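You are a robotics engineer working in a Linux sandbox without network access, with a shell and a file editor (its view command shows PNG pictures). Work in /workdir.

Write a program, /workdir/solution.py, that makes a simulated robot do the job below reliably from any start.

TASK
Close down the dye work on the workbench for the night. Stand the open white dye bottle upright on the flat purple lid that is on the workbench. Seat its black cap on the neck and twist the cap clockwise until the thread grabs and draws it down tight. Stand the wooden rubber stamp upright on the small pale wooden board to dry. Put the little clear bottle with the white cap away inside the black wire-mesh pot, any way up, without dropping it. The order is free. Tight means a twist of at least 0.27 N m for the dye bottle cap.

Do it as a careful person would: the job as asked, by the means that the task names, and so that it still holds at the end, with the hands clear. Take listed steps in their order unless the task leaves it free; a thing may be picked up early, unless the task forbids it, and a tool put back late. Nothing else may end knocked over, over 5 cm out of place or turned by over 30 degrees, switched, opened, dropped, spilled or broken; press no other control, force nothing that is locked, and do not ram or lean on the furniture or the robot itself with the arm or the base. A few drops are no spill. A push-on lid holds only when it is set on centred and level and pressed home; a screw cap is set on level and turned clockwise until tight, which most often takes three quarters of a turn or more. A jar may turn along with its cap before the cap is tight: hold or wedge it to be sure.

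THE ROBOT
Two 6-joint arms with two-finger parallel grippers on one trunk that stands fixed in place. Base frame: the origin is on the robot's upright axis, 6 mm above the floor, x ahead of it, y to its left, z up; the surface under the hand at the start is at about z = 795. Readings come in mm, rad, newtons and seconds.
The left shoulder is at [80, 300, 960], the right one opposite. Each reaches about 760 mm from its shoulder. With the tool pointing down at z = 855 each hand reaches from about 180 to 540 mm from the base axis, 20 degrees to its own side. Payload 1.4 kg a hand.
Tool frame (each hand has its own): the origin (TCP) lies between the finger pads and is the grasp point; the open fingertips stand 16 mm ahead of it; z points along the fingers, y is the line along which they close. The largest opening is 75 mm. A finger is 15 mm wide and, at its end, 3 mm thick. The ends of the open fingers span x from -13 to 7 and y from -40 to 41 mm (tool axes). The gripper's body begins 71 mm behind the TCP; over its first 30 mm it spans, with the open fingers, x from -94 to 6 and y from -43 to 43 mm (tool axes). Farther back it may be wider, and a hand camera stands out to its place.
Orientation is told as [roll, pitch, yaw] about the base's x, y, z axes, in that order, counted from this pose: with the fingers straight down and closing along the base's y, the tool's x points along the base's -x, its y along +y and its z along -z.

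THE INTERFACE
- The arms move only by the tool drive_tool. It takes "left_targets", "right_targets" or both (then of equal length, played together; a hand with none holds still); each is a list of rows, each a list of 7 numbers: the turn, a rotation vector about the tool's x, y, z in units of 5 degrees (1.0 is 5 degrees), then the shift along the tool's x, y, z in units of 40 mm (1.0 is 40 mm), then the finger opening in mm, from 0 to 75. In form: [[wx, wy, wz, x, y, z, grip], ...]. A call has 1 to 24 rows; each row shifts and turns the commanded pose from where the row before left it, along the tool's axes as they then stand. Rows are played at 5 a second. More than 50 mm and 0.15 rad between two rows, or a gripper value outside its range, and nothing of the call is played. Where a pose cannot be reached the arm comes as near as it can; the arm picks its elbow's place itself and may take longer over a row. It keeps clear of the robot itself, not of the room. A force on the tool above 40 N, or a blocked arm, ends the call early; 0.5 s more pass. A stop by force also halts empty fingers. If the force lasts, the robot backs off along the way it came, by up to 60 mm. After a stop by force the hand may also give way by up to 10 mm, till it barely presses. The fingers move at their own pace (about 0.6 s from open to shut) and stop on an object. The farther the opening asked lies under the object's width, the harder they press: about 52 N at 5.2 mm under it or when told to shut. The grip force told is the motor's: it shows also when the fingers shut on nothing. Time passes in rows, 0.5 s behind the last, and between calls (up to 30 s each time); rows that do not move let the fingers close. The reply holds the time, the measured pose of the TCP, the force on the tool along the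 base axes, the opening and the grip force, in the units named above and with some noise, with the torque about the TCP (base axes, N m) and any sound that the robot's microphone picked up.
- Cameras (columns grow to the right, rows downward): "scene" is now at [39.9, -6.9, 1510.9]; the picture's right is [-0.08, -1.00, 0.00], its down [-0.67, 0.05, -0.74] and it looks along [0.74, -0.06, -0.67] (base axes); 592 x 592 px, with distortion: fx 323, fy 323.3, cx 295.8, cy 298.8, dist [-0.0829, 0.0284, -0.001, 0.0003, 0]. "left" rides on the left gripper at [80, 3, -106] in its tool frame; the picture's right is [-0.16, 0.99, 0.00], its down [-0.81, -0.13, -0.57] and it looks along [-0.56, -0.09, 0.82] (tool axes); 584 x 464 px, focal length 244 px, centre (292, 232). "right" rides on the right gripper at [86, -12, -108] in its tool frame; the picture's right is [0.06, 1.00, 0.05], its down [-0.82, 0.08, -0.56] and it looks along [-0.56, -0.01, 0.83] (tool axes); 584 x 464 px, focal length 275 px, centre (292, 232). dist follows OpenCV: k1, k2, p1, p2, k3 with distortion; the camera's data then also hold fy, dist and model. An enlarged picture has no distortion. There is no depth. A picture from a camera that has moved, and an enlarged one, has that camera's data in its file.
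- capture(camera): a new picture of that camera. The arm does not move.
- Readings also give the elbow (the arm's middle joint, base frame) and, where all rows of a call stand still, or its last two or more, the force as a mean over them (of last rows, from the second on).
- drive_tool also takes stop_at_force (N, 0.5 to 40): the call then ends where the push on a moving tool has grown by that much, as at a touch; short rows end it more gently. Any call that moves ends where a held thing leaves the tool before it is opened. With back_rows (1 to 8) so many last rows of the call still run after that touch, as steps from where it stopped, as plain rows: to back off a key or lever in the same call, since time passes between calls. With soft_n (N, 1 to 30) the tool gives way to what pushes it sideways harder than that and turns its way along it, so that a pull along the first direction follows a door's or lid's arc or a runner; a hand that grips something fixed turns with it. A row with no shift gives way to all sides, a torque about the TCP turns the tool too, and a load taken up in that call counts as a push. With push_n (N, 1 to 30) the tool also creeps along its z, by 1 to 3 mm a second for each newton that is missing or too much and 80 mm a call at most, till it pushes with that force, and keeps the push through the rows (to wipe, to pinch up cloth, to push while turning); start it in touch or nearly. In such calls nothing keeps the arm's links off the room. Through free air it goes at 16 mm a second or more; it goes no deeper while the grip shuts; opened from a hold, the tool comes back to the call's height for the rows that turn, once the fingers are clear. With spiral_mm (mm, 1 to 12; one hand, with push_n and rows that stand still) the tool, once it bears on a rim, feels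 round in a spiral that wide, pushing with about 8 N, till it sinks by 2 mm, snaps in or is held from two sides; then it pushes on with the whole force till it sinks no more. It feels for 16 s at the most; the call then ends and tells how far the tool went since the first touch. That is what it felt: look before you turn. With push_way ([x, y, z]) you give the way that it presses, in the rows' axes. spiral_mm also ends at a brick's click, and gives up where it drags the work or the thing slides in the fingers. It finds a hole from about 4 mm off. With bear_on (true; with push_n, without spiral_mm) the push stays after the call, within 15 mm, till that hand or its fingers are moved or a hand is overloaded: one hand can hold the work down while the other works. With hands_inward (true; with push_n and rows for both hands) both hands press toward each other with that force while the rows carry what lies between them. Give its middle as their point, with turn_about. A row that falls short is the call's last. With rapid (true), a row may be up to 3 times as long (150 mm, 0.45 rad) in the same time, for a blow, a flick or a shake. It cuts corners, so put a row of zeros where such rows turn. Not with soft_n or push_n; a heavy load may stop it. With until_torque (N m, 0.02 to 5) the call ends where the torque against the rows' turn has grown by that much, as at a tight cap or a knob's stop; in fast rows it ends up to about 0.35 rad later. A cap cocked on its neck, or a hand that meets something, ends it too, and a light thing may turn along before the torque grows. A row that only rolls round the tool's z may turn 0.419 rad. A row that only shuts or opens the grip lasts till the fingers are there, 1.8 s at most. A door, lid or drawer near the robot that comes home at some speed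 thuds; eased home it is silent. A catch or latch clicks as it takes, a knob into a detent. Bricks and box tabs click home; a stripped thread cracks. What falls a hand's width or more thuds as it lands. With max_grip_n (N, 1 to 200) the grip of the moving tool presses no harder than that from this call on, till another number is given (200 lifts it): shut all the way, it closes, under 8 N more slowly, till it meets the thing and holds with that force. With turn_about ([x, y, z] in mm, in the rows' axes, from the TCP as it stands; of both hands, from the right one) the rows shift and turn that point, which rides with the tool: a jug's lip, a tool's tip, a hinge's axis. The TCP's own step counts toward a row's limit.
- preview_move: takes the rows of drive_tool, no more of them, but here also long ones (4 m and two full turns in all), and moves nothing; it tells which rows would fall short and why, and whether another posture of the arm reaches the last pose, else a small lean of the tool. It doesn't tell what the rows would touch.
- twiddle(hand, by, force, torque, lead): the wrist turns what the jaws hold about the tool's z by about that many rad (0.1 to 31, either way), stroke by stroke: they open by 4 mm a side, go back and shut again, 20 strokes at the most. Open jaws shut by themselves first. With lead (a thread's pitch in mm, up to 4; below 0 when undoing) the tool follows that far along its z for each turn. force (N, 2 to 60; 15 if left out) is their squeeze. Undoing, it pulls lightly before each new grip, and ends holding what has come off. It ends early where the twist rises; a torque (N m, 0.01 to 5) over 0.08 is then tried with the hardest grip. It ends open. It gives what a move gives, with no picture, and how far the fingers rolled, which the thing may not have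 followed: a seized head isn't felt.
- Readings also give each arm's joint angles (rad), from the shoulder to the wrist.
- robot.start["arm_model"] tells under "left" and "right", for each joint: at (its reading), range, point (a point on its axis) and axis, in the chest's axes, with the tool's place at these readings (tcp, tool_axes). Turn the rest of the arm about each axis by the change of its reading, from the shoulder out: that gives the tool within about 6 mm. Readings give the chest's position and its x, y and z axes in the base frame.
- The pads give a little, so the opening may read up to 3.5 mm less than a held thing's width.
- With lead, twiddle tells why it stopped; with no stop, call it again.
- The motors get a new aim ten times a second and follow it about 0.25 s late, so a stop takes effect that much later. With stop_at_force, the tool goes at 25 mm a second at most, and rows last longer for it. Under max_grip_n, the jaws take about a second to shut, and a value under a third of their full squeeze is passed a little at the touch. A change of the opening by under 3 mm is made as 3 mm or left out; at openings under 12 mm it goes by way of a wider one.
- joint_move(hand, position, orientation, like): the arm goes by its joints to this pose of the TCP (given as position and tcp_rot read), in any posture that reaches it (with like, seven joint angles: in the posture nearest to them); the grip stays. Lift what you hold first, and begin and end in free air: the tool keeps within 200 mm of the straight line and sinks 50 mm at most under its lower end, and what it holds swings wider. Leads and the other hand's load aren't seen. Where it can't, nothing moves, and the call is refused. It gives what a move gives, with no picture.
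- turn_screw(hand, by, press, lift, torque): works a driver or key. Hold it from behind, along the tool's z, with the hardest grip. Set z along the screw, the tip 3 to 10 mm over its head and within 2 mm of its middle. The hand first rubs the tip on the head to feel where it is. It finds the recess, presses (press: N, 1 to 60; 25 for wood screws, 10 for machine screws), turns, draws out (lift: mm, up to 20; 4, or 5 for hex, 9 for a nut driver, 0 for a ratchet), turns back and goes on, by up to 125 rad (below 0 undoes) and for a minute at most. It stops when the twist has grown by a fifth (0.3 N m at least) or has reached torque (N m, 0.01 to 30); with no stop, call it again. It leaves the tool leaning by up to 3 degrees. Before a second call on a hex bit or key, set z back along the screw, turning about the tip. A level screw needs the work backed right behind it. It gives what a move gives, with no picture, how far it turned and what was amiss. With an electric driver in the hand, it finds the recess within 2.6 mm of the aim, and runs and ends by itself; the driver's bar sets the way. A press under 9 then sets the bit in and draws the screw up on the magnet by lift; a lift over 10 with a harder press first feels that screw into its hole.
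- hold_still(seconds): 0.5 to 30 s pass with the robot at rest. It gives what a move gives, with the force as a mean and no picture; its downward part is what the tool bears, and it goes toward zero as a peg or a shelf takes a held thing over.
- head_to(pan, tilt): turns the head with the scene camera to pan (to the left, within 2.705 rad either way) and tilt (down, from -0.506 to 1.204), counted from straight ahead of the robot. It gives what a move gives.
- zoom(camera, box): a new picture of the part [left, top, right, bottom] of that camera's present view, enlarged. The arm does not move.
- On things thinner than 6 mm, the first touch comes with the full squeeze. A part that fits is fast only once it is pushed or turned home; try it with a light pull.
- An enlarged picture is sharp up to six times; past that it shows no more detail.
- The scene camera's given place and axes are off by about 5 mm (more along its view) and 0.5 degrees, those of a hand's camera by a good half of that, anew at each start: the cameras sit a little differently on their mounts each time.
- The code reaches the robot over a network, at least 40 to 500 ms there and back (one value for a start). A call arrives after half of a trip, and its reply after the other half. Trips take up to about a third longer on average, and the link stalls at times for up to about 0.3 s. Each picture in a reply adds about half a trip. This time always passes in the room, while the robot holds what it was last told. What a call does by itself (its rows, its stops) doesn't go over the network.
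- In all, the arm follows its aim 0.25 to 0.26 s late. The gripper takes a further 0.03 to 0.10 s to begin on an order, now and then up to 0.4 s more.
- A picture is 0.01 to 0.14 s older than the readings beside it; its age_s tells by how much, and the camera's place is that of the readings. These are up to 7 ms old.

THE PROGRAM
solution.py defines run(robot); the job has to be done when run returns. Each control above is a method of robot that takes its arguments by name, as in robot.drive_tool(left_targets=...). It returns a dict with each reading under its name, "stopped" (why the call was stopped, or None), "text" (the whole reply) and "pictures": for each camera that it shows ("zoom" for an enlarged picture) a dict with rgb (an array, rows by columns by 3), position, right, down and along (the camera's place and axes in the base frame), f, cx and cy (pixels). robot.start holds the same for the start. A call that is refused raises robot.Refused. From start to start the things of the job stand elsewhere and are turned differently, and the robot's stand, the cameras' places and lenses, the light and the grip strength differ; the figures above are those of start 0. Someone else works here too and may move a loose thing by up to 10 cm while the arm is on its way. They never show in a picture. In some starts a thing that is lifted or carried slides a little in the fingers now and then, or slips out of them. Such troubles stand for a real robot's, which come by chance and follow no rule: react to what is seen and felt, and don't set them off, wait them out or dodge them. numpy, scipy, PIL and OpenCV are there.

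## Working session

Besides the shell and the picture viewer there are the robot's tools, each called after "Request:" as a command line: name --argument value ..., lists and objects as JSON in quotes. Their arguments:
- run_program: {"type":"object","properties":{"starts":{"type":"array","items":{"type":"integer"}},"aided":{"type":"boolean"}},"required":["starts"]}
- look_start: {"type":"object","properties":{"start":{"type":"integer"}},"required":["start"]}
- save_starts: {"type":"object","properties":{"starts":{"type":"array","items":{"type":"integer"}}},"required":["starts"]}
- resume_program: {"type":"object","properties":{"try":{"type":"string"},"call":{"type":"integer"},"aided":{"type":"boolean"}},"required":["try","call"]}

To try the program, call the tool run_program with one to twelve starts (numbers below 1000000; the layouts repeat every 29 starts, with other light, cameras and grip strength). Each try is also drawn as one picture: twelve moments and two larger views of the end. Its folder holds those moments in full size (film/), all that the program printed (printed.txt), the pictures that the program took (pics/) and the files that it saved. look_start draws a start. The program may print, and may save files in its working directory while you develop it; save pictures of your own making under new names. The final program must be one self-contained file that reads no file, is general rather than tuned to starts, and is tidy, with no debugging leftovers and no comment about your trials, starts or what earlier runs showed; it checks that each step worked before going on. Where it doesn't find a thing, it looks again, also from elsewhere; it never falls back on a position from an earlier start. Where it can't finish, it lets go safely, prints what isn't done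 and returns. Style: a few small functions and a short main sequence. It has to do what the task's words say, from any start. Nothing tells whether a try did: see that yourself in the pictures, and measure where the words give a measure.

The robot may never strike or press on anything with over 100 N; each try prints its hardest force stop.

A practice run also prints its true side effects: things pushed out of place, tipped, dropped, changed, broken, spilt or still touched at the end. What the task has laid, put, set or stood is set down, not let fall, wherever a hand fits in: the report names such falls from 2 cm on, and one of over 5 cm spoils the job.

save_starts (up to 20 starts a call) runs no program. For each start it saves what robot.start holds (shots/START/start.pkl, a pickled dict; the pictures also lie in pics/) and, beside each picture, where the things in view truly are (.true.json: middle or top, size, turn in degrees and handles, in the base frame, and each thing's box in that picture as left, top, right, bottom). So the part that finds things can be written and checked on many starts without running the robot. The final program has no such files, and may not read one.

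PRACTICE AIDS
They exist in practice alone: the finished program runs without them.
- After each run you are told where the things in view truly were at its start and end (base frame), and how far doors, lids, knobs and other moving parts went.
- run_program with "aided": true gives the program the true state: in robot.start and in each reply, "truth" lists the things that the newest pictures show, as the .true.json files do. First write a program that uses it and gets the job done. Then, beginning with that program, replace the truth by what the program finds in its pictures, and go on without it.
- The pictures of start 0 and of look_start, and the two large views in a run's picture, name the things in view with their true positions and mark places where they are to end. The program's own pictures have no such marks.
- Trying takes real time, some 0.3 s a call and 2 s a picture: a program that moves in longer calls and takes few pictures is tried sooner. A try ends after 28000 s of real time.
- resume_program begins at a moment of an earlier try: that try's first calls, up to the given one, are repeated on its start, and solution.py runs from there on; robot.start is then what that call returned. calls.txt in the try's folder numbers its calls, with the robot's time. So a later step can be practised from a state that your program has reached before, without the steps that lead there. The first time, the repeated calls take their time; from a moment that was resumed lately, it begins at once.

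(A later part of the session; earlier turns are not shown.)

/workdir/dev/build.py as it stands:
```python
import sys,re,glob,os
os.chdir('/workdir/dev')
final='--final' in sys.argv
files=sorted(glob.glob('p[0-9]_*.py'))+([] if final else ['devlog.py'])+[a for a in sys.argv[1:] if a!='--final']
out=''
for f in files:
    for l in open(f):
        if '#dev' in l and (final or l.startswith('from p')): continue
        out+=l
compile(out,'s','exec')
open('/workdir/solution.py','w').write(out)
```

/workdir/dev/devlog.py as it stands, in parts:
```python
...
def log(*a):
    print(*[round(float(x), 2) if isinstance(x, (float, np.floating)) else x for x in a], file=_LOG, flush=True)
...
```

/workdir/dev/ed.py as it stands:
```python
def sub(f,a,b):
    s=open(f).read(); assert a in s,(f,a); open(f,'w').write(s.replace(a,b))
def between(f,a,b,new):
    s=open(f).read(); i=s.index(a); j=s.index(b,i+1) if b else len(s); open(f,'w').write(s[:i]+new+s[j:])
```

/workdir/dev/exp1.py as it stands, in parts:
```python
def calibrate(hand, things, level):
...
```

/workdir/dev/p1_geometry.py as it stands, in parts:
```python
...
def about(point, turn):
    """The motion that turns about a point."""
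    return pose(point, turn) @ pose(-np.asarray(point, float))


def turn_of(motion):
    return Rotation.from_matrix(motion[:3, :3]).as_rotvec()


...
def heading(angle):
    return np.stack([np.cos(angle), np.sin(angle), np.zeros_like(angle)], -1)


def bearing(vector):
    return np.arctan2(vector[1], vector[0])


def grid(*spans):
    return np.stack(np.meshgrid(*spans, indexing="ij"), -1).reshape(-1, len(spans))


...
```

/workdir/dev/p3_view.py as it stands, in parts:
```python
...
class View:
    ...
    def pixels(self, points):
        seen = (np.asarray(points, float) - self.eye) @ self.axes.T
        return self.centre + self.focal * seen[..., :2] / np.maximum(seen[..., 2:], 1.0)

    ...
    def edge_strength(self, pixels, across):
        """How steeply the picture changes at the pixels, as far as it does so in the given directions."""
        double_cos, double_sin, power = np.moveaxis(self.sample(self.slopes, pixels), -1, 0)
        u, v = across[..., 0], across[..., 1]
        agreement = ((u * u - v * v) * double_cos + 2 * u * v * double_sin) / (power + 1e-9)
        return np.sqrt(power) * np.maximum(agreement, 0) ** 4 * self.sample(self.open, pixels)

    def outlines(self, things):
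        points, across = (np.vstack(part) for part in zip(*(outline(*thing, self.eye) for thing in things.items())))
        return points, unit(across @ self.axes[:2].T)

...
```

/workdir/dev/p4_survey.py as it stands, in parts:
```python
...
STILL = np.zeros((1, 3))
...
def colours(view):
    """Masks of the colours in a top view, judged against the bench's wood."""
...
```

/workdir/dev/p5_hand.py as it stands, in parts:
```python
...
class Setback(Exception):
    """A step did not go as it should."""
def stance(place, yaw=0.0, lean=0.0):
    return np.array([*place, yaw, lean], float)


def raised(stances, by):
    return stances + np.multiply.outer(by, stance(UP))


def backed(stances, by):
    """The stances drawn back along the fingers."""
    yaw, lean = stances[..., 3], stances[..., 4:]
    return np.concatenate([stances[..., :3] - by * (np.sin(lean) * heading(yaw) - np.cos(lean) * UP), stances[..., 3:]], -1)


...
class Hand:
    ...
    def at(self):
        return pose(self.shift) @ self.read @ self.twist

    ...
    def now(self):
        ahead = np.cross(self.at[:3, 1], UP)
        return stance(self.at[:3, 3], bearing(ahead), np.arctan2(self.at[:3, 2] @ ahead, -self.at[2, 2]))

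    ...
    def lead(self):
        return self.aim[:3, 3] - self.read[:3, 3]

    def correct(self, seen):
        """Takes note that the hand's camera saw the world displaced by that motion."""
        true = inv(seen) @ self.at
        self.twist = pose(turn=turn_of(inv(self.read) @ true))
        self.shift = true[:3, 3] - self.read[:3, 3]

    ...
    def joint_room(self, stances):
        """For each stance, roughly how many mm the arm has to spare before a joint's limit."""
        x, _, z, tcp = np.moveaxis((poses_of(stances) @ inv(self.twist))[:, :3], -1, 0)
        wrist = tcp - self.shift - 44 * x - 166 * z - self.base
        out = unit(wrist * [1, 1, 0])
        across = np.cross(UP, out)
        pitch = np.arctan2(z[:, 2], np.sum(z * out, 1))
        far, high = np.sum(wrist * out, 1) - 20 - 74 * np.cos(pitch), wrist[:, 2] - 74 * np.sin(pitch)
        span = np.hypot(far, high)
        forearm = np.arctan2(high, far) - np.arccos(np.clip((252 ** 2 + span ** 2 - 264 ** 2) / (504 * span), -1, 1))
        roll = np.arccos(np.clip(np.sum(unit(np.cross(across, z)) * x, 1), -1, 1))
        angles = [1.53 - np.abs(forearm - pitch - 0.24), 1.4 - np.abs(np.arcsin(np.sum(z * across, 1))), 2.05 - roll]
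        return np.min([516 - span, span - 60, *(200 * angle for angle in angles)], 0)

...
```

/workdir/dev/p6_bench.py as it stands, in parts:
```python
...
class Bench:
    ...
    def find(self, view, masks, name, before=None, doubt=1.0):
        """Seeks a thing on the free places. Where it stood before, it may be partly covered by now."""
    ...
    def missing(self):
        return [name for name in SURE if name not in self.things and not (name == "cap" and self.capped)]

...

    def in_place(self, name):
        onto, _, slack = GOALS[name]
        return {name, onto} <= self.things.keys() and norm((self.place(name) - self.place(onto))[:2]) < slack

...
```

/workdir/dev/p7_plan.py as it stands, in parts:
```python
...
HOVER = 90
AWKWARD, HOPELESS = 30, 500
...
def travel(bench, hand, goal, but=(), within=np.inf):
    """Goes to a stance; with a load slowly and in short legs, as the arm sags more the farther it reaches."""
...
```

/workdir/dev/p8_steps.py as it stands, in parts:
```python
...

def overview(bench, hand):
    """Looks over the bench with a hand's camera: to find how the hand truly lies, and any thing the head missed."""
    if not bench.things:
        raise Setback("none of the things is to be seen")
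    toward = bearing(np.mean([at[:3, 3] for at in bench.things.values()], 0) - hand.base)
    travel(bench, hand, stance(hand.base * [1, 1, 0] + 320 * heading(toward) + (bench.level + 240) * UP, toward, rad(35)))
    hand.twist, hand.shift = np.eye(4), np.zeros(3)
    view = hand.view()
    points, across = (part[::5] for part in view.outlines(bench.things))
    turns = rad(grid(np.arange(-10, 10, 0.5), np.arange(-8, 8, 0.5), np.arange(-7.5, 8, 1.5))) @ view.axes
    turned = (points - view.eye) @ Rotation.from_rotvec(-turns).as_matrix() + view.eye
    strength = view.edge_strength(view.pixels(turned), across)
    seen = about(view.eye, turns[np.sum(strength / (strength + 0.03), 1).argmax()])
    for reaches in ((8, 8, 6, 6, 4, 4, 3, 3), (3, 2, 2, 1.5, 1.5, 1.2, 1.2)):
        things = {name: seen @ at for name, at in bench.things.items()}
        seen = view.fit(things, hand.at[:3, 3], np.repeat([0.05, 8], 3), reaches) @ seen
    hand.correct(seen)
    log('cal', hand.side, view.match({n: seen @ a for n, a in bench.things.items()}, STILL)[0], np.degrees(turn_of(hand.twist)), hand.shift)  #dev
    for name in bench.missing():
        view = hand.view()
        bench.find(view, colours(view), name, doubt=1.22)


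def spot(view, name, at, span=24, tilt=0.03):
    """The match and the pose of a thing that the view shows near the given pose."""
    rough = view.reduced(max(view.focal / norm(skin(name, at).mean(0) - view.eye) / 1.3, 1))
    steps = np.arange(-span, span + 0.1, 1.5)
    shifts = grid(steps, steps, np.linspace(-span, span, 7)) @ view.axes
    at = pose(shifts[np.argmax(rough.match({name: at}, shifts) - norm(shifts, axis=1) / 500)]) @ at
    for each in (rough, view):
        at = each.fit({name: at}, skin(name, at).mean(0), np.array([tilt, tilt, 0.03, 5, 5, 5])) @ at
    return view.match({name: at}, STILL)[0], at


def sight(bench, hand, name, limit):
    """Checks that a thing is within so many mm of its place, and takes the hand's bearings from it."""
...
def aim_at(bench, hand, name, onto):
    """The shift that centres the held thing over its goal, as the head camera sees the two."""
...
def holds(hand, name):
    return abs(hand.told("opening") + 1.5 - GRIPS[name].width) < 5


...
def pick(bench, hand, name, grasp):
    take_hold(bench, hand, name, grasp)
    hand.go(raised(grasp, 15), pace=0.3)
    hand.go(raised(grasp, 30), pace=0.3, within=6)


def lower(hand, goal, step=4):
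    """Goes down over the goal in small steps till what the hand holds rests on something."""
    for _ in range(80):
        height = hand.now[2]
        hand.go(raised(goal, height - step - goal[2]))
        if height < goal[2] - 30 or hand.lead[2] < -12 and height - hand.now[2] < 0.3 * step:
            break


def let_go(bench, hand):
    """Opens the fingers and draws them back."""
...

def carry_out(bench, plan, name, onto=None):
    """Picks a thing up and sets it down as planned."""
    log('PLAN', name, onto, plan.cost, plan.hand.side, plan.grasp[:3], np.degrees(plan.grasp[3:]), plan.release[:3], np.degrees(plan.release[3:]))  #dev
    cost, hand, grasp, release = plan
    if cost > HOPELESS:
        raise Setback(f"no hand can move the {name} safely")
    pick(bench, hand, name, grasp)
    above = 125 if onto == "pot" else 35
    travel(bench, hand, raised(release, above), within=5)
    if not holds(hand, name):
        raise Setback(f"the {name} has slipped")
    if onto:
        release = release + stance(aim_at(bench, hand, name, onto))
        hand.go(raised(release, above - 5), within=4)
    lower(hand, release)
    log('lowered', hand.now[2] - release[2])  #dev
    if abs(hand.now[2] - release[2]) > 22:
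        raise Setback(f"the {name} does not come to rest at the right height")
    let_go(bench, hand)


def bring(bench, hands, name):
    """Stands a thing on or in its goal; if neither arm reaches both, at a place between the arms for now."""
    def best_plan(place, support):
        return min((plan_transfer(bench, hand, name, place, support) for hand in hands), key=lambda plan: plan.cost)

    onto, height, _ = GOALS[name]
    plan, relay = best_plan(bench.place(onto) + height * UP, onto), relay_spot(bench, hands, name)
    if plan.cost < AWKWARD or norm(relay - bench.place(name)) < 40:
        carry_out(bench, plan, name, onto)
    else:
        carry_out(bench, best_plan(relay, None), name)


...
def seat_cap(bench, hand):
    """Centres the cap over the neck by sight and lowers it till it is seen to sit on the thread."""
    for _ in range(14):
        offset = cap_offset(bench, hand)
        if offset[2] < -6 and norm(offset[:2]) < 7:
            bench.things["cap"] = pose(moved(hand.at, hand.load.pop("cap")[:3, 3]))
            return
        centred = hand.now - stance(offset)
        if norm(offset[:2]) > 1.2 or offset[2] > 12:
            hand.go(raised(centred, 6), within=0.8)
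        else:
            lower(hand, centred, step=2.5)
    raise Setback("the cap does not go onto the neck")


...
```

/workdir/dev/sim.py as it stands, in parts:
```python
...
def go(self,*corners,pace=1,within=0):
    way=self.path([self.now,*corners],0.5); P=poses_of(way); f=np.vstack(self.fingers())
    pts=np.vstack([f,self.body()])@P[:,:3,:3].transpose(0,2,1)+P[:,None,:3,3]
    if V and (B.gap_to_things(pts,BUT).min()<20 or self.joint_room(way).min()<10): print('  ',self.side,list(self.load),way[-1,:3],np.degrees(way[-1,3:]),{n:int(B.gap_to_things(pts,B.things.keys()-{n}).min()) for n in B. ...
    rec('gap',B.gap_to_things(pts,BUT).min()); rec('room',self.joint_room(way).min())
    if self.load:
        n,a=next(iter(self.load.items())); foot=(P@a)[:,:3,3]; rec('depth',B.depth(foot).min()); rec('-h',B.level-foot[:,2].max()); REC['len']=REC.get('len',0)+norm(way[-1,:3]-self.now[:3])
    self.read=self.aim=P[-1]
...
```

```bash
cd /workdir/dev; python3 build.py job.py; grep -h "^displ" ../runs/02[0-4]_*/log.txt | awk '{printf "%s:%s/%s ", $2,$3,$4}' | tr ' ' '\n' | sort | paste -s -d' ' | fold -w 200; grep -H "^cal" ../runs/02[0-4]_*/log.txt | awk '{printf "%s:%s:%s ", substr($1,9,12),substr($2,1,1),$3}' | fold -w 200; cat sim.py simrep.py ed.py
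```

```text
board:0.0/0.09 board:0.34/0.32 board:0.56/0.66 board:0.68/0.77 board:0.69/0.58 board:0.69/0.59 board:0.7/0.64 board:0.71/0.63 board:0.72/0.66 board:0.75/0.71 board:0.8/0.73 board:0.81/0.6 board:0.83/0
.64 board:0.83/0.67 board:0.85/0.64 board:0.85/0.65 board:0.85/0.65 board:0.85/0.68 board:0.85/0.69 board:0.85/0.69 board:0.86/0.59 board:0.87/0.72 board:0.87/0.73 board:0.88/0.69 board:0.88/0.81 boar
d:0.89/0.65 board:0.91/0.76 board:0.92/0.78 clear:0.0/0.14 clear:0.0/0.15 clear:0.0/0.25 clear:0.16/0.18 clear:0.33/0.42 clear:0.34/0.37 clear:0.37/0.32 clear:0.38/0.4 clear:0.38/0.42 clear:0.4/0.46 c
lear:0.41/0.44 clear:0.41/0.44 clear:0.42/0.51 clear:0.44/0.42 clear:0.46/0.51 clear:0.47/0.37 clear:0.54/0.36 clear:0.54/0.5 clear:0.56/0.59 clear:0.62/0.4 clear:0.66/0.44 clear:0.72/0.47 clear:0.72/
0.53 clear:0.73/0.57 clear:0.74/0.46 lid:0.7/0.78 lid:0.72/0.77 lid:0.74/0.81 lid:0.78/0.62 lid:0.78/0.8 lid:0.79/0.73 lid:0.79/0.77 lid:0.82/0.75 lid:0.83/0.76 lid:0.83/0.77 lid:0.85/0.73 lid:0.86/0.
79 lid:0.87/0.77 lid:0.89/0.75 lid:0.91/0.79 lid:0.92/0.69 lid:0.92/0.73 lid:0.92/0.74 lid:0.92/0.76 lid:0.92/0.76 lid:0.93/0.78 pot:0.21/0.18 pot:0.21/0.31 pot:0.22/0.19 pot:0.56/0.73 pot:0.87/0.64 p
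ot:0.87/0.72 pot:0.87/0.73 pot:0.88/0.57 pot:0.88/0.68 pot:0.88/0.68 pot:0.88/0.69 pot:0.88/0.72 pot:0.88/0.72 pot:0.88/0.73 pot:0.88/0.74 pot:0.88/0.77 pot:0.88/0.78 pot:0.89/0.65 pot:0.89/0.68 pot:0
.89/0.68 pot:0.89/0.72 pot:0.89/0.76 pot:0.9/0.73 pot:0.91/0.74 pot:0.92/0.68
020_start1/l:l:0.69 020_start1/l:r:0.63 020_start13/:l:0.51 020_start13/:r:0.7 020_start15/:l:0.6 020_start15/:r:0.63 020_start2/l:l:0.69 020_start2/l:r:0.68 021_start10/:l:0.66 021_start10/:r:0.66 02
1_start10/:l:0.7 021_start27/:l:0.66 021_start27/:r:0.69 021_start3/l:l:0.68 021_start3/l:r:0.65 021_start3/l:l:0.66 021_start3/l:r:0.55 021_start4/l:l:0.67 021_start4/l:r:0.71 021_start7/l:l:0.63 021
_start7/l:r:0.65 021_start7/l:l:0.65 021_start7/l:r:0.68 021_start8/l:l:0.63 021_start8/l:r:0.74 021_start8/l:l:0.65 021_start8/l:r:0.65 021_start8/l:l:0.65 021_start8/l:r:0.66 021_start8/l:l:0.62 021
_start8/l:r:0.6 021_start8/l:l:0.65 021_start8/l:r:0.61 021_start8/l:l:0.64 021_start8/l:r:0.59 021_start8/l:l:0.63 021_start8/l:r:0.6 023_start34/:l:0.63 023_start34/:r:0.68 023_start35/:l:0.59 023_s
tart35/:r:0.66 023_start37/:l:0.61 023_start37/:r:0.72 023_start38/:l:0.69 023_start38/:r:0.65 023_start38/:l:0.71 023_start38/:r:0.47 023_start38/:l:0.67 023_start38/:r:0.65 023_start38/:l:0.67 023_s
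tart38/:r:0.51 023_start38/:l:0.67 023_start38/:r:0.64 023_start38/:l:0.67 023_start38/:r:0.63 023_start38/:l:0.67 023_start38/:r:0.63 023_start38/:l:0.68 023_start38/:r:0.5 023_start39/:l:0.64 023_st
art39/:r:0.7 023_start40/:l:0.61 023_start40/:r:0.66 023_start41/:l:0.62 023_start41/:r:0.68 023_start54/:l:0.63 023_start54/:r:0.48 024_start101:l:0.54 024_start101:r:0.68 024_start103:l:0.63 024_sta
rt103:r:0.67 024_start103:l:0.62 024_start103:r:0.64 024_start104:l:0.65 024_start104:r:0.66 024_start105:l:0.68 024_start105:r:0.71 024_start105:l:0.64 024_start105:r:0.7 024_start106:l:0.26 024_star
t106:r:0.69 024_start106:l:0.23 024_start106:r:0.59 024_start106:l:0.23 024_start106:r:0.6 024_start106:l:0.24 024_start106:r:0.61 024_start106:l:0.27 024_start106:r:0.52 024_start107:l:0.6 024_start1
07:r:0.66 024_start108:l:0.65 024_start108:r:0.69 024_start96/:l:0.74 024_start96/:r:0.64 # kinematic dry run of the planner over layouts
import sys,builtins,time
from dbg import *
src=''.join(l for f in sorted(glob.glob('p[0-9]_*.py')) for l in open(f) if '#dev' not in l)
exec(src)
np.set_printoptions(precision=0,suppress=True,linewidth=200)
class Rb:
    def __init__(s,n): s.start=pickle.load(open(f'/workdir/shots/{n}/start.pkl','rb'))
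    def head_to(s,**k): pass
REC={}; V=os.environ.get('V')
def rec(k,v): REC[k]=min(REC.get(k,999),v)
def go(self,*corners,pace=1,within=0):
    way=self.path([self.now,*corners],0.5); P=poses_of(way); f=np.vstack(self.fingers())
    pts=np.vstack([f,self.body()])@P[:,:3,:3].transpose(0,2,1)+P[:,None,:3,3]
    if V and (B.gap_to_things(pts,BUT).min()<20 or self.joint_room(way).min()<10): print('  ',self.side,list(self.load),way[-1,:3],np.degrees(way[-1,3:]),{n:int(B.gap_to_things(pts,B.things.keys()-{n}).min()) for n in B.things if B.gap_to_things(pts,B.things.keys()-{n}).min()<20},int(self.joint_room(way).min()))
    rec('gap',B.gap_to_things(pts,BUT).min()); rec('room',self.joint_room(way).min())
    if self.load:
        n,a=next(iter(self.load.items())); foot=(P@a)[:,:3,3]; rec('depth',B.depth(foot).min()); rec('-h',B.level-foot[:,2].max()); REC['len']=REC.get('len',0)+norm(way[-1,:3]-self.now[:3])
    self.read=self.aim=P[-1]
Hand.go=go; Hand.relax=lambda s:None
Hand.told=lambda s,w:np.array(s.grip if w=='opening' else s.reply[s.side+'_'+w])
def jaws(s,o,f=0): s.grip=o
Hand.jaws=jaws
def shut_on(hand,name,force): hand.grip=GRIPS[name].width
sight=lambda *a:None; aim_at=lambda *a:np.zeros(3); lower=lambda hand,goal,step=4:hand.go(goal)
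def seat_cap(bench,hand): hand.go(raised(hand.now,-27)); bench.things['cap']=hand.at@hand.load.pop('cap')
def tighten(bench,hand,holder): hand.go(hand.now-stance([0,0,0],STROKE))
def setup(n):
    global B
    r=Rb(n); B=Bench(r); B.__dict__.update(pickle.load(open('cache.pkl','rb'))[n%29])
    H=[Hand(r,s) for s in ('left','right')]
    for h in H: h.read=h.aim=poses_of(h.rest)[0]
    return H
def dry(n,order,shake=None):
    global BUT
    H=setup(n); out=[]
    if shake: shake(B)
    for name in order:
        for _ in range(3):
            if B.tight if name=='cap' else B.in_place(name): break
            REC.clear(); BUT={name,GOALS[name].onto}|({'cap'} if name=='dye' else set())
            close_dye(B,H) if name=='cap' else bring(B,H,name)
            for h in H:
                if norm(h.now-h.rest)>60: travel(B,h,h.rest)
            if B.tight: B.capped=True; B.things.pop('cap',0)
            out.append(f"{name[:2]} g{REC['gap']:.0f} r{REC['room']:.0f} d{REC['depth']:.0f} h{-REC['-h']:.0f}")
    return out
if __name__=='__main__':
    order=sys.argv[1].split(',')
    have={int(os.path.basename(d))%29:int(os.path.basename(d)) for d in glob.glob('/workdir/shots/*')}
    for n in (map(int,sys.argv[2:]) if sys.argv[2:] else sorted(pickle.load(open('cache.pkl','rb')))):
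        try: print(n,' | '.join(dry(have[n],order)),flush=True)
        except (Setback,KeyError) as e: print(n,'ERR',e)
import sys,re
for l in open(sys.argv[1]):
    n,rest=l.split(' ',1); bad=[]
    if 'ERR' in l: print(l.strip()); continue
    for p in rest.strip().split(' | '):
        g,r,d,h=map(int,re.findall(r' [grdh](-?\d+)',p))
        if (g<24 and p[:2]!='st') or g<12 or r<14 or d<25 or h>(140 if p[:2]=='cl' else 180 if p[:2]=='ca' and h>150 else 75): bad.append(p)
    if bad: print(n,' | '.join(bad))
def sub(f,a,b):
    s=open(f).read(); assert a in s,(f,a); open(f,'w').write(s.replace(a,b))
def between(f,a,b,new):
    s=open(f).read(); i=s.index(a); j=s.index(b,i+1) if b else len(s); open(f,'w').write(s[:i]+new+s[j:])
```

```bash
cd /workdir/dev; python3 - <<'E'
from ed import *
sub('p5_hand.py',"return np.min([516 - span, span - 60, *(200","return np.min([516 - span, span - 60, far - 5, *(200")
between('p8_steps.py','def overview(','def spot(','''def calibrate(bench, hand):
    """Finds how the hand truly lies from all the things in its camera's view. Returns whether they were seen."""
    hand.shift = np.zeros(3)
    view = hand.view()
    points, across = (part[::5] for part in view.outlines(bench.things))
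    turns = rad(grid(np.arange(-10, 10, 0.5), np.arange(-8, 8, 0.5), np.arange(-7.5, 8, 1.5))) @ view.axes
    turned = (points - view.eye) @ Rotation.from_rotvec(-turns).as_matrix() + view.eye
    strength = view.edge_strength(view.pixels(turned), across)
    seen = about(view.eye, turns[np.sum(strength / (strength + 0.03), 1).argmax()])
    for reaches in ((8, 8, 6, 6, 4, 4, 3, 3), (3, 2, 2, 1.5, 1.5, 1.2, 1.2)):
        seen = view.fit(bench.displaced(seen), hand.at[:3, 3], np.repeat([0.05, 8], 3), reaches) @ seen
    match = view.match(bench.displaced(seen), STILL)[0]
    if match > 0.4:
        hand.correct(seen)
    log('cal', hand.side, match, np.degrees(turn_of(hand.twist)), hand.shift)  #dev
    return match > 0.4


def overview(bench, hand):
    """Looks over the bench with a hand's camera, to calibrate the hand and to find any thing the head missed."""
    if not bench.things:
        raise Setback("none of the things is to be seen")
    middle = np.mean([at[:3, 3] for at in bench.things.values()], 0) - hand.base
    swing = np.clip(bearing(middle), *sorted([hand.rest[3], -2 * hand.rest[3]]))
    for nearer, height in ((0, 240), (50, 290)):
        place = (np.clip(norm(middle) - 380, 320, 450) + nearer) * heading(swing)
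        above = (bench.level + height - hand.base[2]) * UP
        travel(bench, hand, stance(hand.base + place + above, bearing(middle - place), rad(35)))
        if calibrate(bench, hand):
            for name in bench.missing():
                view = hand.view()
                bench.find(view, colours(view), name, doubt=1.22)
            if not bench.missing():
                return


''')
sub('p6_bench.py','''    def in_place(self, name):''','''    def displaced(self, motion):
        return {name: motion @ at for name, at in self.things.items()}

    def in_place(self, name):''')
sub('p8_steps.py',"hand.go(raised(goal, height - step - goal[2]))","hand.go(raised(goal, height - min(step, 16 + hand.lead[2]) - goal[2]))")
sub('p8_steps.py','''        if norm(offset[:2]) > 1.2 or offset[2] > 12:
            hand.go(raised(centred, 6), within=0.8)''','''        if norm(offset[:2]) > 4 or offset[2] > 12:
            hand.go(raised(centred, 6), within=2)''')
between('p8_steps.py','def carry_out(','def bring(','''def shift_at(bench, hand, name, release):
    """How far the hand lies from its reading over a thing, which it goes to look at."""
    travel(bench, hand, backed(stance(release[:3], release[3], min(release[4], rad(50))), HOVER), within=10)
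    sight(bench, hand, name, 36)
    return hand.shift


def carry_out(bench, plan, name, onto=None):
    """Picks a thing up and sets it down as planned."""
    log('PLAN', name, onto, plan.cost, plan.hand.side, plan.grasp[:3], np.degrees(plan.grasp[3:]), plan.release[:3], np.degrees(plan.release[3:]))  #dev
    cost, hand, grasp, release = plan
    if cost > HOPELESS:
        raise Setback(f"no hand can move the {name} safely")
    shift, above = (shift_at(bench, hand, onto, release), 125) if onto == "pot" else (None, 35)
    pick(bench, hand, name, grasp)
    travel(bench, hand, raised(release, above), within=5)
    if not holds(hand, name):
        raise Setback(f"the {name} has slipped")
    if onto:
        hand.shift = hand.shift if shift is None else shift
        release = release + stance(aim_at(bench, hand, name, onto))
        hand.go(raised(release, above - 5), within=4)
    lower(hand, release)
    log('lowered', hand.now[2] - release[2])  #dev
    if abs(hand.now[2] - release[2]) > 22:
        raise Setback(f"the {name} does not come to rest at the right height")
    let_go(bench, hand)


''')
E
python3 build.py job.py; ls cache.pkl; (timeout 570 python3 sim.py stamp,cap,dye,clear $(seq 0 14) > /tmp/s1.txt 2>&1 &  timeout 570 python3 sim.py stamp,cap,dye,clear $(seq 15 28) > /tmp/s2.txt 2>&1; wait); cat /tmp/s1.txt /tmp/s2.txt > /tmp/s.txt; wc -l /tmp/s.txt; python3 simrep.py /tmp/s.txt
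```

```text
cache.pkl
29 /tmp/s.txt
0 ca g20 r30 d42 h170 | cl g24 r30 d-5 h129
1 ca g21 r30 d42 h35 | ca g20 r15 d42 h172
2 ca g27 r14 d56 h200
3 ca g32 r12 d56 h186
4 ca g35 r11 d42 h173
5 ca g38 r12 d56 h170
6 ca g21 r20 d42 h180
7 cl g25 r30 d21 h66
8 ca g28 r11 d42 h62
9 ca g34 r21 d56 h80 | ca g4 r4 d56 h180 | cl g48 r30 d46 h148
10 ca g16 r30 d39 h64 | ca g27 r13 d56 h170
11 ca g12 r21 d42 h183 | cl g26 r22 d35 h210
12 ca g36 r19 d36 h186
13 cl g22 r30 d89 h129
14 ERR 14
15 ca g40 r8 d35 h175 | cl g24 r30 d9 h71
16 ERR 16
17 ERR 17
18 ERR 18
19 ERR 19
20 ERR 20
21 ERR 21
22 ERR 22
23 ERR 23
24 ERR 24
25 st g18 r6 d47 h45 | ca g12 r21 d42 h185 | cl g16 r17 d42 h129
26 ERR 26
27 ca g23 r14 d56 h185
28 ERR 28
```

Request:
run_program --starts '[116,109,110,111,113,115,135,105,125,127]'

```text
start 116: the program ran to its end; ended at 536 s after 332 calls; force stops 0; side effects: none; picture: runs/026_start116/film.png
truly, at the start (base frame, mm): small bottle middle [729.0, 253.0, 869.0], turned -104.0 degrees; pen pot middle [593.0, -400.0, 843.0], turned -153.0 degrees; dye bottle middle [655.0, -167.0, 865.0], turned 178.0 degrees; roller box lid middle [549.0, -62.0, 804.0], turned 80.0 degrees; rubber stamp middle [566.0, 117.0, 833.0], turned -135.0 degrees; test board middle [693.0, 32.0, 799.0], turned -10.0 degrees; dye bottle cap middle [581.0, -191.0, 802.0], turned 19.0 degrees; bottle cap middle [729.0, 253.0, 940.0], turned -104.0 degrees; 19 mm leather strap middle [745.0, -77.0, 796.0], its own corners [[716.0, -205.0, 796.0], [718.0, -516.0, 796.0], [809.0, 359.0, 796.0], [742.0, 41.0, 796.0]], 100% lying open
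truly, at the end (base frame, mm): small bottle middle [595.0, -401.0, 873.0], turned -151.0 degrees; pen pot middle [593.0, -400.0, 843.0], turned -153.0 degrees; dye bottle middle [549.0, -60.0, 885.0], turned -168.0 degrees; roller box lid middle [549.0, -62.0, 804.0], turned 80.0 degrees; rubber stamp middle [696.0, 29.0, 842.0], turned -114.0 degrees; test board middle [693.0, 32.0, 799.0], turned -10.0 degrees; dye bottle cap middle [549.0, -60.0, 952.0], turned -127.0 degrees
truly, parts that move: roller box flap turns from 0 (shut) to 115 (open) degrees: -0 at the start, -0 to -0 on the way, -0 at the end; dye roller turns from 0 (shut) to 360 (open) degrees: -0 at the start, -0 to -0 on the way, -0 at the end; peg jaw turns from 0 (shut) to 27 (open) degrees: -0 at the start, -0 to -0 on the way, -0 at the end; peg jaw turns from 0 (shut) to 27 (open) degrees: -0 at the start, -0 to -0 on the way, -0 at the end; buckle prong turns from 0 (shut) to 170 (open) degrees: -0 at the start, -0 to -0 on the way, -0 at the end; peg jaw turns from 0 (shut) to 27 (open) degrees: -0 at the start, -0 to -0 on the way, -0 at the end; peg jaw turns from 0 (shut) to 27 (open) degrees: -0 at the start, -0 to -0 on the way, -0 at the end; desk fan vanes turns from 0 (shut) to 180 (open) degrees: 0 at the start, 0 to 0 on the way, 0 at the end

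start 109: the program ran to its end; ended at 582 s after 287 calls; force stops 0; side effects: none; picture: runs/026_start109/film.png
truly, at the start (base frame, mm): small bottle middle [549.0, -290.0, 881.0], turned -131.0 degrees; pen pot middle [82.0, -777.0, 856.0], turned 119.0 degrees; roller box lid middle [363.0, -529.0, 817.0], turned 57.0 degrees; rubber stamp middle [385.0, -352.0, 846.0], turned -148.0 degrees; test board middle [484.0, -392.0, 811.0], turned -171.0 degrees; bottle cap middle [549.0, -290.0, 952.0], turned -131.0 degrees; 19 mm leather strap middle [456.0, -573.0, 808.0], its own corners [[346.0, -643.0, 808.0], [127.0, -865.0, 808.0], [809.0, -310.0, 808.0], [537.0, -488.0, 808.0]], 100% lying open; 19 mm leather strap middle [487.0, -587.0, 808.0], its own corners [[356.0, -673.0, 808.0], [157.0, -879.0, 808.0], [840.0, -324.0, 808.0], [828.0, -309.0, 808.0]], 100% lying open; dye roller middle [671.0, 509.0, 828.0], turned to -0.0 degrees (shut 0.0, open 360.0); roller box middle [656.0, 527.0, 823.0], turned -52.0 degrees; roller box flap middle [647.0, 550.0, 837.0], turned to -0.0 degrees (shut 0.0, open 115.0); 19 mm leather strap middle [518.0, -601.0, 808.0], its own corners [[366.0, -703.0, 808.0], [187.0, -892.0, 808.0], [869.0, -336.0, 808.0], [857.0, -322.0, 808.0]], 100% lying open; 19 mm leather strap middle [638.0, 601.0, 708.0], its own corners [[538.0, 727.0, 495.0], [523.0, 715.0, 495.0], [731.0, 481.0, 492.0], [746.0, 494.0, 492.0]], 45% lying open
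truly, at the end (base frame, mm): small bottle middle [83.0, -788.0, 885.0], turned 140.0 degrees; pen pot middle [82.0, -777.0, 856.0], turned 119.0 degrees; dye bottle middle [580.0, -178.0, 878.0], turned 160.0 degrees; roller box lid middle [363.0, -529.0, 817.0], turned 57.0 degrees; rubber stamp middle [490.0, -404.0, 855.0], turned -103.0 degrees; test board middle [484.0, -392.0, 811.0], turned -171.0 degrees
truly, parts that move: dye roller turns from 0 (shut) to 360 (open) degrees: -0 at the start, -0 to -0 on the way, -0 at the end; roller box flap turns from 0 (shut) to 115 (open) degrees: -0 at the start, -0 to -0 on the way, -0 at the end; peg jaw turns from 0 (shut) to 27 (open) degrees: -0 at the start, -0 to -0 on the way, -0 at the end; peg jaw turns from 0 (shut) to 27 (open) degrees: -0 at the start, -0 to -0 on the way, -0 at the end; desk fan vanes turns from 0 (shut) to 180 (open) degrees: 0 at the start, 0 to 0 on the way, 0 at the end; peg jaw turns from 0 (shut) to 27 (open) degrees: -0 at the start, -0 to -0 on the way, -0 at the end; desk fan speed dial turns from 0 (shut) to 120 (open) degrees: 0 at the start, 0 to 0 on the way, 0 at the end
Setback: the right arm was stopped: out of reach
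Setback: the right arm was stopped: out of reach
Setback: the right arm was stopped: out of reach
Setback: the right arm was stopped: out of reach
Setback: the right arm was stopped: out of reach
Setback: the right arm was stopped: out of reach
Setback: the right arm was stopped: out of reach
Not done: the cap on the dye
Not done: the dye on the lid

start 110: the program ran to its end; ended at 505 s after 323 calls; force stops 0; side effects: none; picture: runs/026_start110/film.png
truly, at the start (base frame, mm): small bottle middle [695.0, 198.0, 884.0], turned 16.0 degrees; pen pot middle [517.0, -410.0, 858.0], turned 148.0 degrees; dye bottle middle [636.0, -347.0, 880.0], turned 83.0 degrees; roller box lid middle [536.0, -169.0, 819.0], turned -179.0 degrees; rubber stamp middle [570.0, 138.0, 848.0], turned 66.0 degrees; test board middle [624.0, -11.0, 814.0], turned -108.0 degrees; dye bottle cap middle [659.0, -251.0, 817.0], turned 46.0 degrees; bottle cap middle [695.0, 198.0, 955.0], turned 16.0 degrees; 19 mm leather strap middle [760.0, -110.0, 811.0], its own corners [[730.0, -237.0, 811.0], [728.0, -549.0, 811.0], [829.0, 325.0, 811.0], [758.0, 8.0, 811.0]], 100% lying open; 19 mm leather strap middle [792.0, -98.0, 811.0], its own corners [[758.0, -251.0, 811.0], [759.0, -537.0, 811.0], [860.0, 337.0, 811.0], [841.0, 339.0, 811.0]], 100% lying open
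truly, at the end (base frame, mm): small bottle middle [516.0, -412.0, 888.0], turned -56.0 degrees; pen pot middle [517.0, -410.0, 858.0], turned 148.0 degrees; dye bottle middle [534.0, -172.0, 900.0], turned 112.0 degrees; roller box lid middle [536.0, -169.0, 819.0], turned -179.0 degrees; rubber stamp middle [627.0, 0.0, 857.0], turned 2.0 degrees; test board middle [624.0, -11.0, 814.0], turned -108.0 degrees; dye bottle cap middle [534.0, -172.0, 967.0], turned 139.0 degrees; bottle cap middle [516.0, -412.0, 959.0], turned -56.0 degrees
truly, parts that move: roller box flap turns from 0 (shut) to 115 (open) degrees: -0 at the start, -0 to -0 on the way, -0 at the end; dye roller turns from 0 (shut) to 360 (open) degrees: -0 at the start, -0 to -0 on the way, -0 at the end; peg jaw turns from 0 (shut) to 27 (open) degrees: -0 at the start, -0 to -0 on the way, -0 at the end; peg jaw turns from 0 (shut) to 27 (open) degrees: -0 at the start, -0 to -0 on the way, -0 at the end; peg jaw turns from 0 (shut) to 27 (open) degrees: -0 at the start, -0 to -0 on the way, -0 at the end

start 111: the program ran to its end; ended at 698 s after 443 calls; force stops 0; side effects: none; picture: runs/026_start111/film.png
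truly, at the start (base frame, mm): small bottle middle [706.0, 211.0, 868.0], turned 55.0 degrees; pen pot middle [653.0, -382.0, 843.0], turned -104.0 degrees; dye bottle middle [710.0, -181.0, 865.0], turned -23.0 degrees; roller box lid middle [582.0, -73.0, 804.0], turned -30.0 degrees; rubber stamp middle [642.0, 139.0, 833.0], turned 17.0 degrees; test board middle [727.0, 30.0, 798.0], turned 14.0 degrees; dye bottle cap middle [586.0, -189.0, 801.0], turned -52.0 degrees; bottle cap middle [706.0, 211.0, 939.0], turned 55.0 degrees
truly, at the end (base frame, mm): small bottle middle [656.0, -384.0, 872.0], turned -6.0 degrees; pen pot middle [653.0, -382.0, 843.0], turned -104.0 degrees; dye bottle middle [583.0, -71.0, 885.0], turned -10.0 degrees; roller box lid middle [584.0, -66.0, 804.0], turned -30.0 degrees; rubber stamp middle [732.0, 30.0, 842.0], turned -31.0 degrees; test board middle [727.0, 30.0, 798.0], turned 14.0 degrees; dye bottle cap middle [583.0, -71.0, 951.0], turned 36.0 degrees
truly, parts that move: dye roller turns from 0 (shut) to 360 (open) degrees: -0 at the start, -0 to -0 on the way, -0 at the end; roller box flap turns from 0 (shut) to 115 (open) degrees: -0 at the start, -0 to -0 on the way, -0 at the end; peg jaw turns from 0 (shut) to 27 (open) degrees: -0 at the start, -0 to -0 on the way, -0 at the end; desk fan vanes turns from 0 (shut) to 180 (open) degrees: 0 at the start, 0 to 0 on the way, 0 at the end
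Setback: the cap is not to be seen
Setback: the cap does not go onto the neck

start 113: the program ran to its end; ended at 571 s after 327 calls; force stops 0; side effects: none; picture: runs/026_start113/film.png
truly, at the start (base frame, mm): small bottle middle [720.0, 172.0, 865.0], turned -142.0 degrees; pen pot middle [652.0, -426.0, 839.0], turned -7.0 degrees; dye bottle middle [656.0, -237.0, 861.0], turned 165.0 degrees; roller box lid middle [608.0, -46.0, 800.0], turned 79.0 degrees; rubber stamp middle [561.0, 184.0, 829.0], turned -158.0 degrees; test board middle [633.0, 95.0, 795.0], turned -96.0 degrees; dye bottle cap middle [552.0, -175.0, 798.0], turned -22.0 degrees; bottle cap middle [720.0, 172.0, 936.0], turned -142.0 degrees
truly, at the end (base frame, mm): small bottle middle [656.0, -426.0, 869.0], turned 163.0 degrees; pen pot middle [652.0, -426.0, 839.0], turned -7.0 degrees; dye bottle middle [604.0, -47.0, 881.0], turned -179.0 degrees; roller box lid middle [608.0, -46.0, 800.0], turned 79.0 degrees; rubber stamp middle [637.0, 98.0, 838.0], turned 178.0 degrees; test board middle [633.0, 95.0, 795.0], turned -96.0 degrees; dye bottle cap middle [604.0, -47.0, 948.0], turned -171.0 degrees
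truly, parts that move: roller box flap turns from 0 (shut) to 115 (open) degrees: -0 at the start, -0 to -0 on the way, -0 at the end; dye roller turns from 0 (shut) to 360 (open) degrees: -0 at the start, -0 to -0 on the way, -0 at the end; peg jaw turns from 0 (shut) to 27 (open) degrees: -0 at the start, -0 to -0 on the way, -0 at the end; desk fan vanes turns from 0 (shut) to 180 (open) degrees: 0 at the start, 0 to 0 on the way, 0 at the end; desk fan speed dial turns from 0 (shut) to 120 (open) degrees: 0 at the start, 0 to 0 on the way, 0 at the end

start 115: the program ran to its end; ended at 479 s after 305 calls; force stops 0; side effects: none; picture: runs/026_start115/film.png
truly, at the start (base frame, mm): small bottle middle [597.0, 259.0, 881.0], turned 131.0 degrees; pen pot middle [659.0, -450.0, 856.0], turned 164.0 degrees; dye bottle middle [581.0, -267.0, 878.0], turned 96.0 degrees; roller box lid middle [639.0, -123.0, 817.0], turned -6.0 degrees; rubber stamp middle [510.0, 177.0, 846.0], turned 9.0 degrees; test board middle [676.0, 47.0, 811.0], turned -32.0 degrees; bottle cap middle [597.0, 259.0, 952.0], turned 131.0 degrees; dye bottle cap middle [646.0, -223.0, 814.0], turned -41.0 degrees; 19 mm leather strap middle [755.0, -41.0, 808.0], its own corners [[733.0, -170.0, 808.0], [750.0, -481.0, 808.0], [797.0, 397.0, 808.0], [746.0, 77.0, 808.0]], 100% lying open
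truly, at the end (base frame, mm): small bottle middle [655.0, -450.0, 885.0], turned 57.0 degrees; pen pot middle [659.0, -450.0, 856.0], turned 164.0 degrees; dye bottle middle [643.0, -121.0, 897.0], turned 110.0 degrees; roller box lid middle [639.0, -123.0, 817.0], turned -6.0 degrees; rubber stamp middle [679.0, 47.0, 855.0], turned 38.0 degrees; test board middle [676.0, 47.0, 811.0], turned -32.0 degrees; dye bottle cap middle [643.0, -121.0, 964.0], turned 52.0 degrees
truly, parts that move: roller box flap turns from 0 (shut) to 115 (open) degrees: -0 at the start, -0 to -0 on the way, -0 at the end; dye roller turns from 0 (shut) to 360 (open) degrees: -0 at the start, -0 to -0 on the way, -0 at the end; peg jaw turns from 0 (shut) to 27 (open) degrees: -0 at the start, -0 to -0 on the way, -0 at the end; desk fan vanes turns from 0 (shut) to 180 (open) degrees: 0 at the start, 0 to 0 on the way, 0 at the end; desk fan speed dial turns from 0 (shut) to 120 (open) degrees: 0 at the start, 0 to 0 on the way, 0 at the end

start 135: the program ran to its end; ended at 505 s after 299 calls; force stops 0; side effects: none; picture: runs/026_start135/film.png
truly, at the start (base frame, mm): small bottle middle [689.0, -306.0, 880.0], turned -79.0 degrees; pen pot middle [101.0, -702.0, 855.0], turned 108.0 degrees; dye bottle middle [247.0, -723.0, 877.0], turned -110.0 degrees; roller box lid middle [410.0, -567.0, 816.0], turned -63.0 degrees; rubber stamp middle [604.0, -352.0, 845.0], turned -95.0 degrees; test board middle [556.0, -504.0, 810.0], turned -42.0 degrees; bottle cap middle [689.0, -306.0, 951.0], turned -79.0 degrees; 19 mm leather strap middle [507.0, -622.0, 807.0], its own corners [[397.0, -693.0, 807.0], [181.0, -917.0, 807.0], [857.0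, -355.0, 807.0], [587.0, -536.0, 807.0]], 100% lying open; roller box middle [695.0, 480.0, 822.0], turned -51.0 degrees; roller box flap middle [686.0, 504.0, 836.0], turned to -0.0 degrees (shut 0.0, open 115.0); 19 mm leather strap middle [538.0, -636.0, 807.0], its own corners [[408.0, -723.0, 807.0], [211.0, -931.0, 807.0], [888.0, -368.0, 807.0], [876.0, -354.0, 807.0]], 100% lying open; dye bottle cap middle [265.0, -644.0, 813.0], turned -68.0 degrees; 19 mm leather strap middle [569.0, -650.0, 807.0], its own corners [[419.0, -753.0, 807.0], [242.0, -944.0, 807.0], [918.0, -380.0, 807.0], [905.0, -366.0, 807.0]], 100% lying open; 19 mm leather strap middle [676.0, 554.0, 707.0], its own corners [[579.0, 684.0, 494.0], [565.0, 671.0, 494.0], [769.0, 434.0, 491.0], [783.0, 446.0, 492.0]], 45% lying open; sanding block middle [705.0, 619.0, 834.0], turned -45.0 degrees; sandpaper piece middle [758.0, 557.0, 811.0], its own corners [[715.0, 578.0, 806.0], [748.0, 511.0, 806.0], [800.0, 536.0, 806.0], [768.0, 603.0, 806.0]], 100% lying open
truly, at the end (base frame, mm): small bottle middle [104.0, -707.0, 884.0], turned -161.0 degrees; pen pot middle [101.0, -702.0, 855.0], turned 108.0 degrees; dye bottle middle [410.0, -576.0, 897.0], turned -68.0 degrees; roller box lid middle [410.0, -567.0, 816.0], turned -63.0 degrees; rubber stamp middle [556.0, -501.0, 854.0], turned -129.0 degrees; test board middle [556.0, -504.0, 810.0], turned -42.0 degrees
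truly, parts that move: roller box flap turns from 0 (shut) to 115 (open) degrees: -0 at the start, -0 to -0 on the way, -0 at the end; dye roller turns from 0 (shut) to 360 (open) degrees: -0 at the start, -0 to -0 on the way, -0 at the end; peg jaw turns from 0 (shut) to 27 (open) degrees: -0 at the start, -0 to -0 on the way, -0 at the end; peg jaw turns from 0 (shut) to 27 (open) degrees: -0 at the start, -0 to -0 on the way, -0 at the end; peg jaw turns from 0 (shut) to 27 (open) degrees: -0 at the start, -0 to -0 on the way, -0 at the end

start 105: the program ran to its end; ended at 534 s after 341 calls; force stops 0; side effects: none; picture: runs/026_start105/film.png
truly, at the start (base frame, mm): small bottle middle [682.0, 279.0, 878.0], turned -166.0 degrees; pen pot middle [633.0, -323.0, 853.0], turned 69.0 degrees; dye bottle middle [657.0, -203.0, 875.0], turned -69.0 degrees; roller box lid middle [618.0, 16.0, 814.0], turned -85.0 degrees; rubber stamp middle [540.0, 278.0, 843.0], turned 27.0 degrees; test board middle [583.0, 172.0, 808.0], turned 144.0 degrees; dye bottle cap middle [550.0, -109.0, 811.0], turned 22.0 degrees; bottle cap middle [682.0, 279.0, 949.0], turned -166.0 degrees
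truly, at the end (base frame, mm): small bottle middle [635.0, -326.0, 882.0], turned 129.0 degrees; pen pot middle [633.0, -323.0, 853.0], turned 69.0 degrees; dye bottle middle [624.0, 17.0, 895.0], turned -28.0 degrees; roller box lid middle [618.0, 16.0, 814.0], turned -85.0 degrees; rubber stamp middle [585.0, 172.0, 852.0], turned 49.0 degrees; test board middle [583.0, 172.0, 808.0], turned 144.0 degrees; dye bottle cap middle [624.0, 17.0, 961.0], turned 176.0 degrees
truly, parts that move: roller box flap turns from 0 (shut) to 115 (open) degrees: -0 at the start, -0 to -0 on the way, -0 at the end; dye roller turns from 0 (shut) to 360 (open) degrees: -0 at the start, -0 to -0 on the way, -0 at the end; peg jaw turns from 0 (shut) to 27 (open) degrees: -0 at the start, -0 to -0 on the way, -0 at the end; desk fan vanes turns from 0 (shut) to 180 (open) degrees: 0 at the start, 0 to 0 on the way, 0 at the end

start 125: the program ran to its end; ended at 586 s after 299 calls; force stops 0; side effects: none; picture: runs/026_start125/film.png
truly, at the start (base frame, mm): small bottle middle [675.0, 311.0, 883.0], turned -102.0 degrees; pen pot middle [540.0, -257.0, 858.0], turned -128.0 degrees; dye bottle middle [718.0, -259.0, 880.0], turned 12.0 degrees; roller box lid middle [659.0, 30.0, 819.0], turned -81.0 degrees; rubber stamp middle [542.0, 248.0, 848.0], turned -43.0 degrees; test board middle [684.0, 196.0, 813.0], turned 48.0 degrees; bottle cap middle [675.0, 311.0, 954.0], turned -102.0 degrees; dye bottle cap middle [673.0, -147.0, 816.0], turned 61.0 degrees; 19 mm leather strap middle [771.0, 77.0, 810.0], its own corners [[759.0, -53.0, 810.0], [801.0, -362.0, 810.0], [778.0, 518.0, 810.0], [753.0, 194.0, 810.0]], 100% lying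 open; leather offcut middle [819.0, -441.0, 810.0], its own corners [[849.0, -462.0, 810.0], [855.0, -443.0, 810.0], [789.0, -421.0, 810.0], [783.0, -439.0, 810.0]], 100% lying open
truly, at the end (base frame, mm): small bottle middle [537.0, -258.0, 887.0], turned -163.0 degrees; pen pot middle [540.0, -257.0, 858.0], turned -128.0 degrees; dye bottle middle [664.0, 32.0, 900.0], turned 7.0 degrees; roller box lid middle [659.0, 30.0, 819.0], turned -81.0 degrees; rubber stamp middle [686.0, 200.0, 857.0], turned -42.0 degrees; test board middle [684.0, 196.0, 813.0], turned 48.0 degrees; bottle cap middle [537.0, -258.0, 958.0], turned -163.0 degrees; dye bottle cap middle [664.0, 32.0, 966.0], turned 169.0 degrees
truly, parts that move: dye roller turns from 0 (shut) to 360 (open) degrees: -0 at the start, -0 to -0 on the way, -0 at the end; roller box flap turns from 0 (shut) to 115 (open) degrees: -0 at the start, -0 to -0 on the way, -0 at the end; desk fan vanes turns from 0 (shut) to 180 (open) degrees: 0 at the start, 0 to 0 on the way, 0 at the end; peg jaw turns from 0 (shut) to 27 (open) degrees: -0 at the start, -0 to -0 on the way, -0 at the end

start 127: the program ran to its end; ended at 555 s after 304 calls; force stops 0; side effects: none; picture: runs/026_start127/film.png
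truly, at the start (base frame, mm): small bottle middle [658.0, 191.0, 872.0], turned 65.0 degrees; pen pot middle [499.0, -435.0, 847.0], turned -104.0 degrees; dye bottle middle [673.0, -378.0, 869.0], turned 143.0 degrees; roller box lid middle [568.0, -139.0, 808.0], turned 1.0 degrees; rubber stamp middle [549.0, 206.0, 837.0], turned 106.0 degrees; test board middle [636.0, -21.0, 802.0], turned -93.0 degrees; dye bottle cap middle [664.0, -245.0, 805.0], turned 54.0 degrees; bottle cap middle [658.0, 191.0, 943.0], turned 65.0 degrees; 19 mm leather strap middle [765.0, -83.0, 799.0], its own corners [[741.0, -212.0, 799.0], [752.0, -523.0, 799.0], [817.0, 354.0, 799.0], [759.0, 34.0, 799.0]], 100% lying open
truly, at the end (base frame, mm): small bottle middle [497.0, -436.0, 876.0], turned -5.0 degrees; pen pot middle [499.0, -435.0, 847.0], turned -104.0 degrees; dye bottle middle [569.0, -137.0, 889.0], turned 174.0 degrees; roller box lid middle [568.0, -139.0, 808.0], turned 1.0 degrees; rubber stamp middle [635.0, -23.0, 846.0], turned 145.0 degrees; test board middle [636.0, -21.0, 802.0], turned -93.0 degrees; dye bottle cap middle [569.0, -137.0, 955.0], turned -174.0 degrees; bottle cap middle [497.0, -436.0, 947.0], turned -5.0 degrees
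truly, parts that move: peg jaw turns from 0 (shut) to 27 (open) degrees: -0 at the start, -0 to -0 on the way, -0 at the end; peg jaw turns from 0 (shut) to 27 (open) degrees: -0 at the start, -0 to -0 on the way, -0 at the end; peg jaw turns from 0 (shut) to 27 (open) degrees: -0 at the start, -0 to -0 on the way, -0 at the end; roller box flap turns from 0 (shut) to 115 (open) degrees: -0 at the start, -0 to -0 on the way, -0 at the end; dye roller turns from 0 (shut) to 360 (open) degrees: -0 at the start, -0 to -0 on the way, -0 at the end
```

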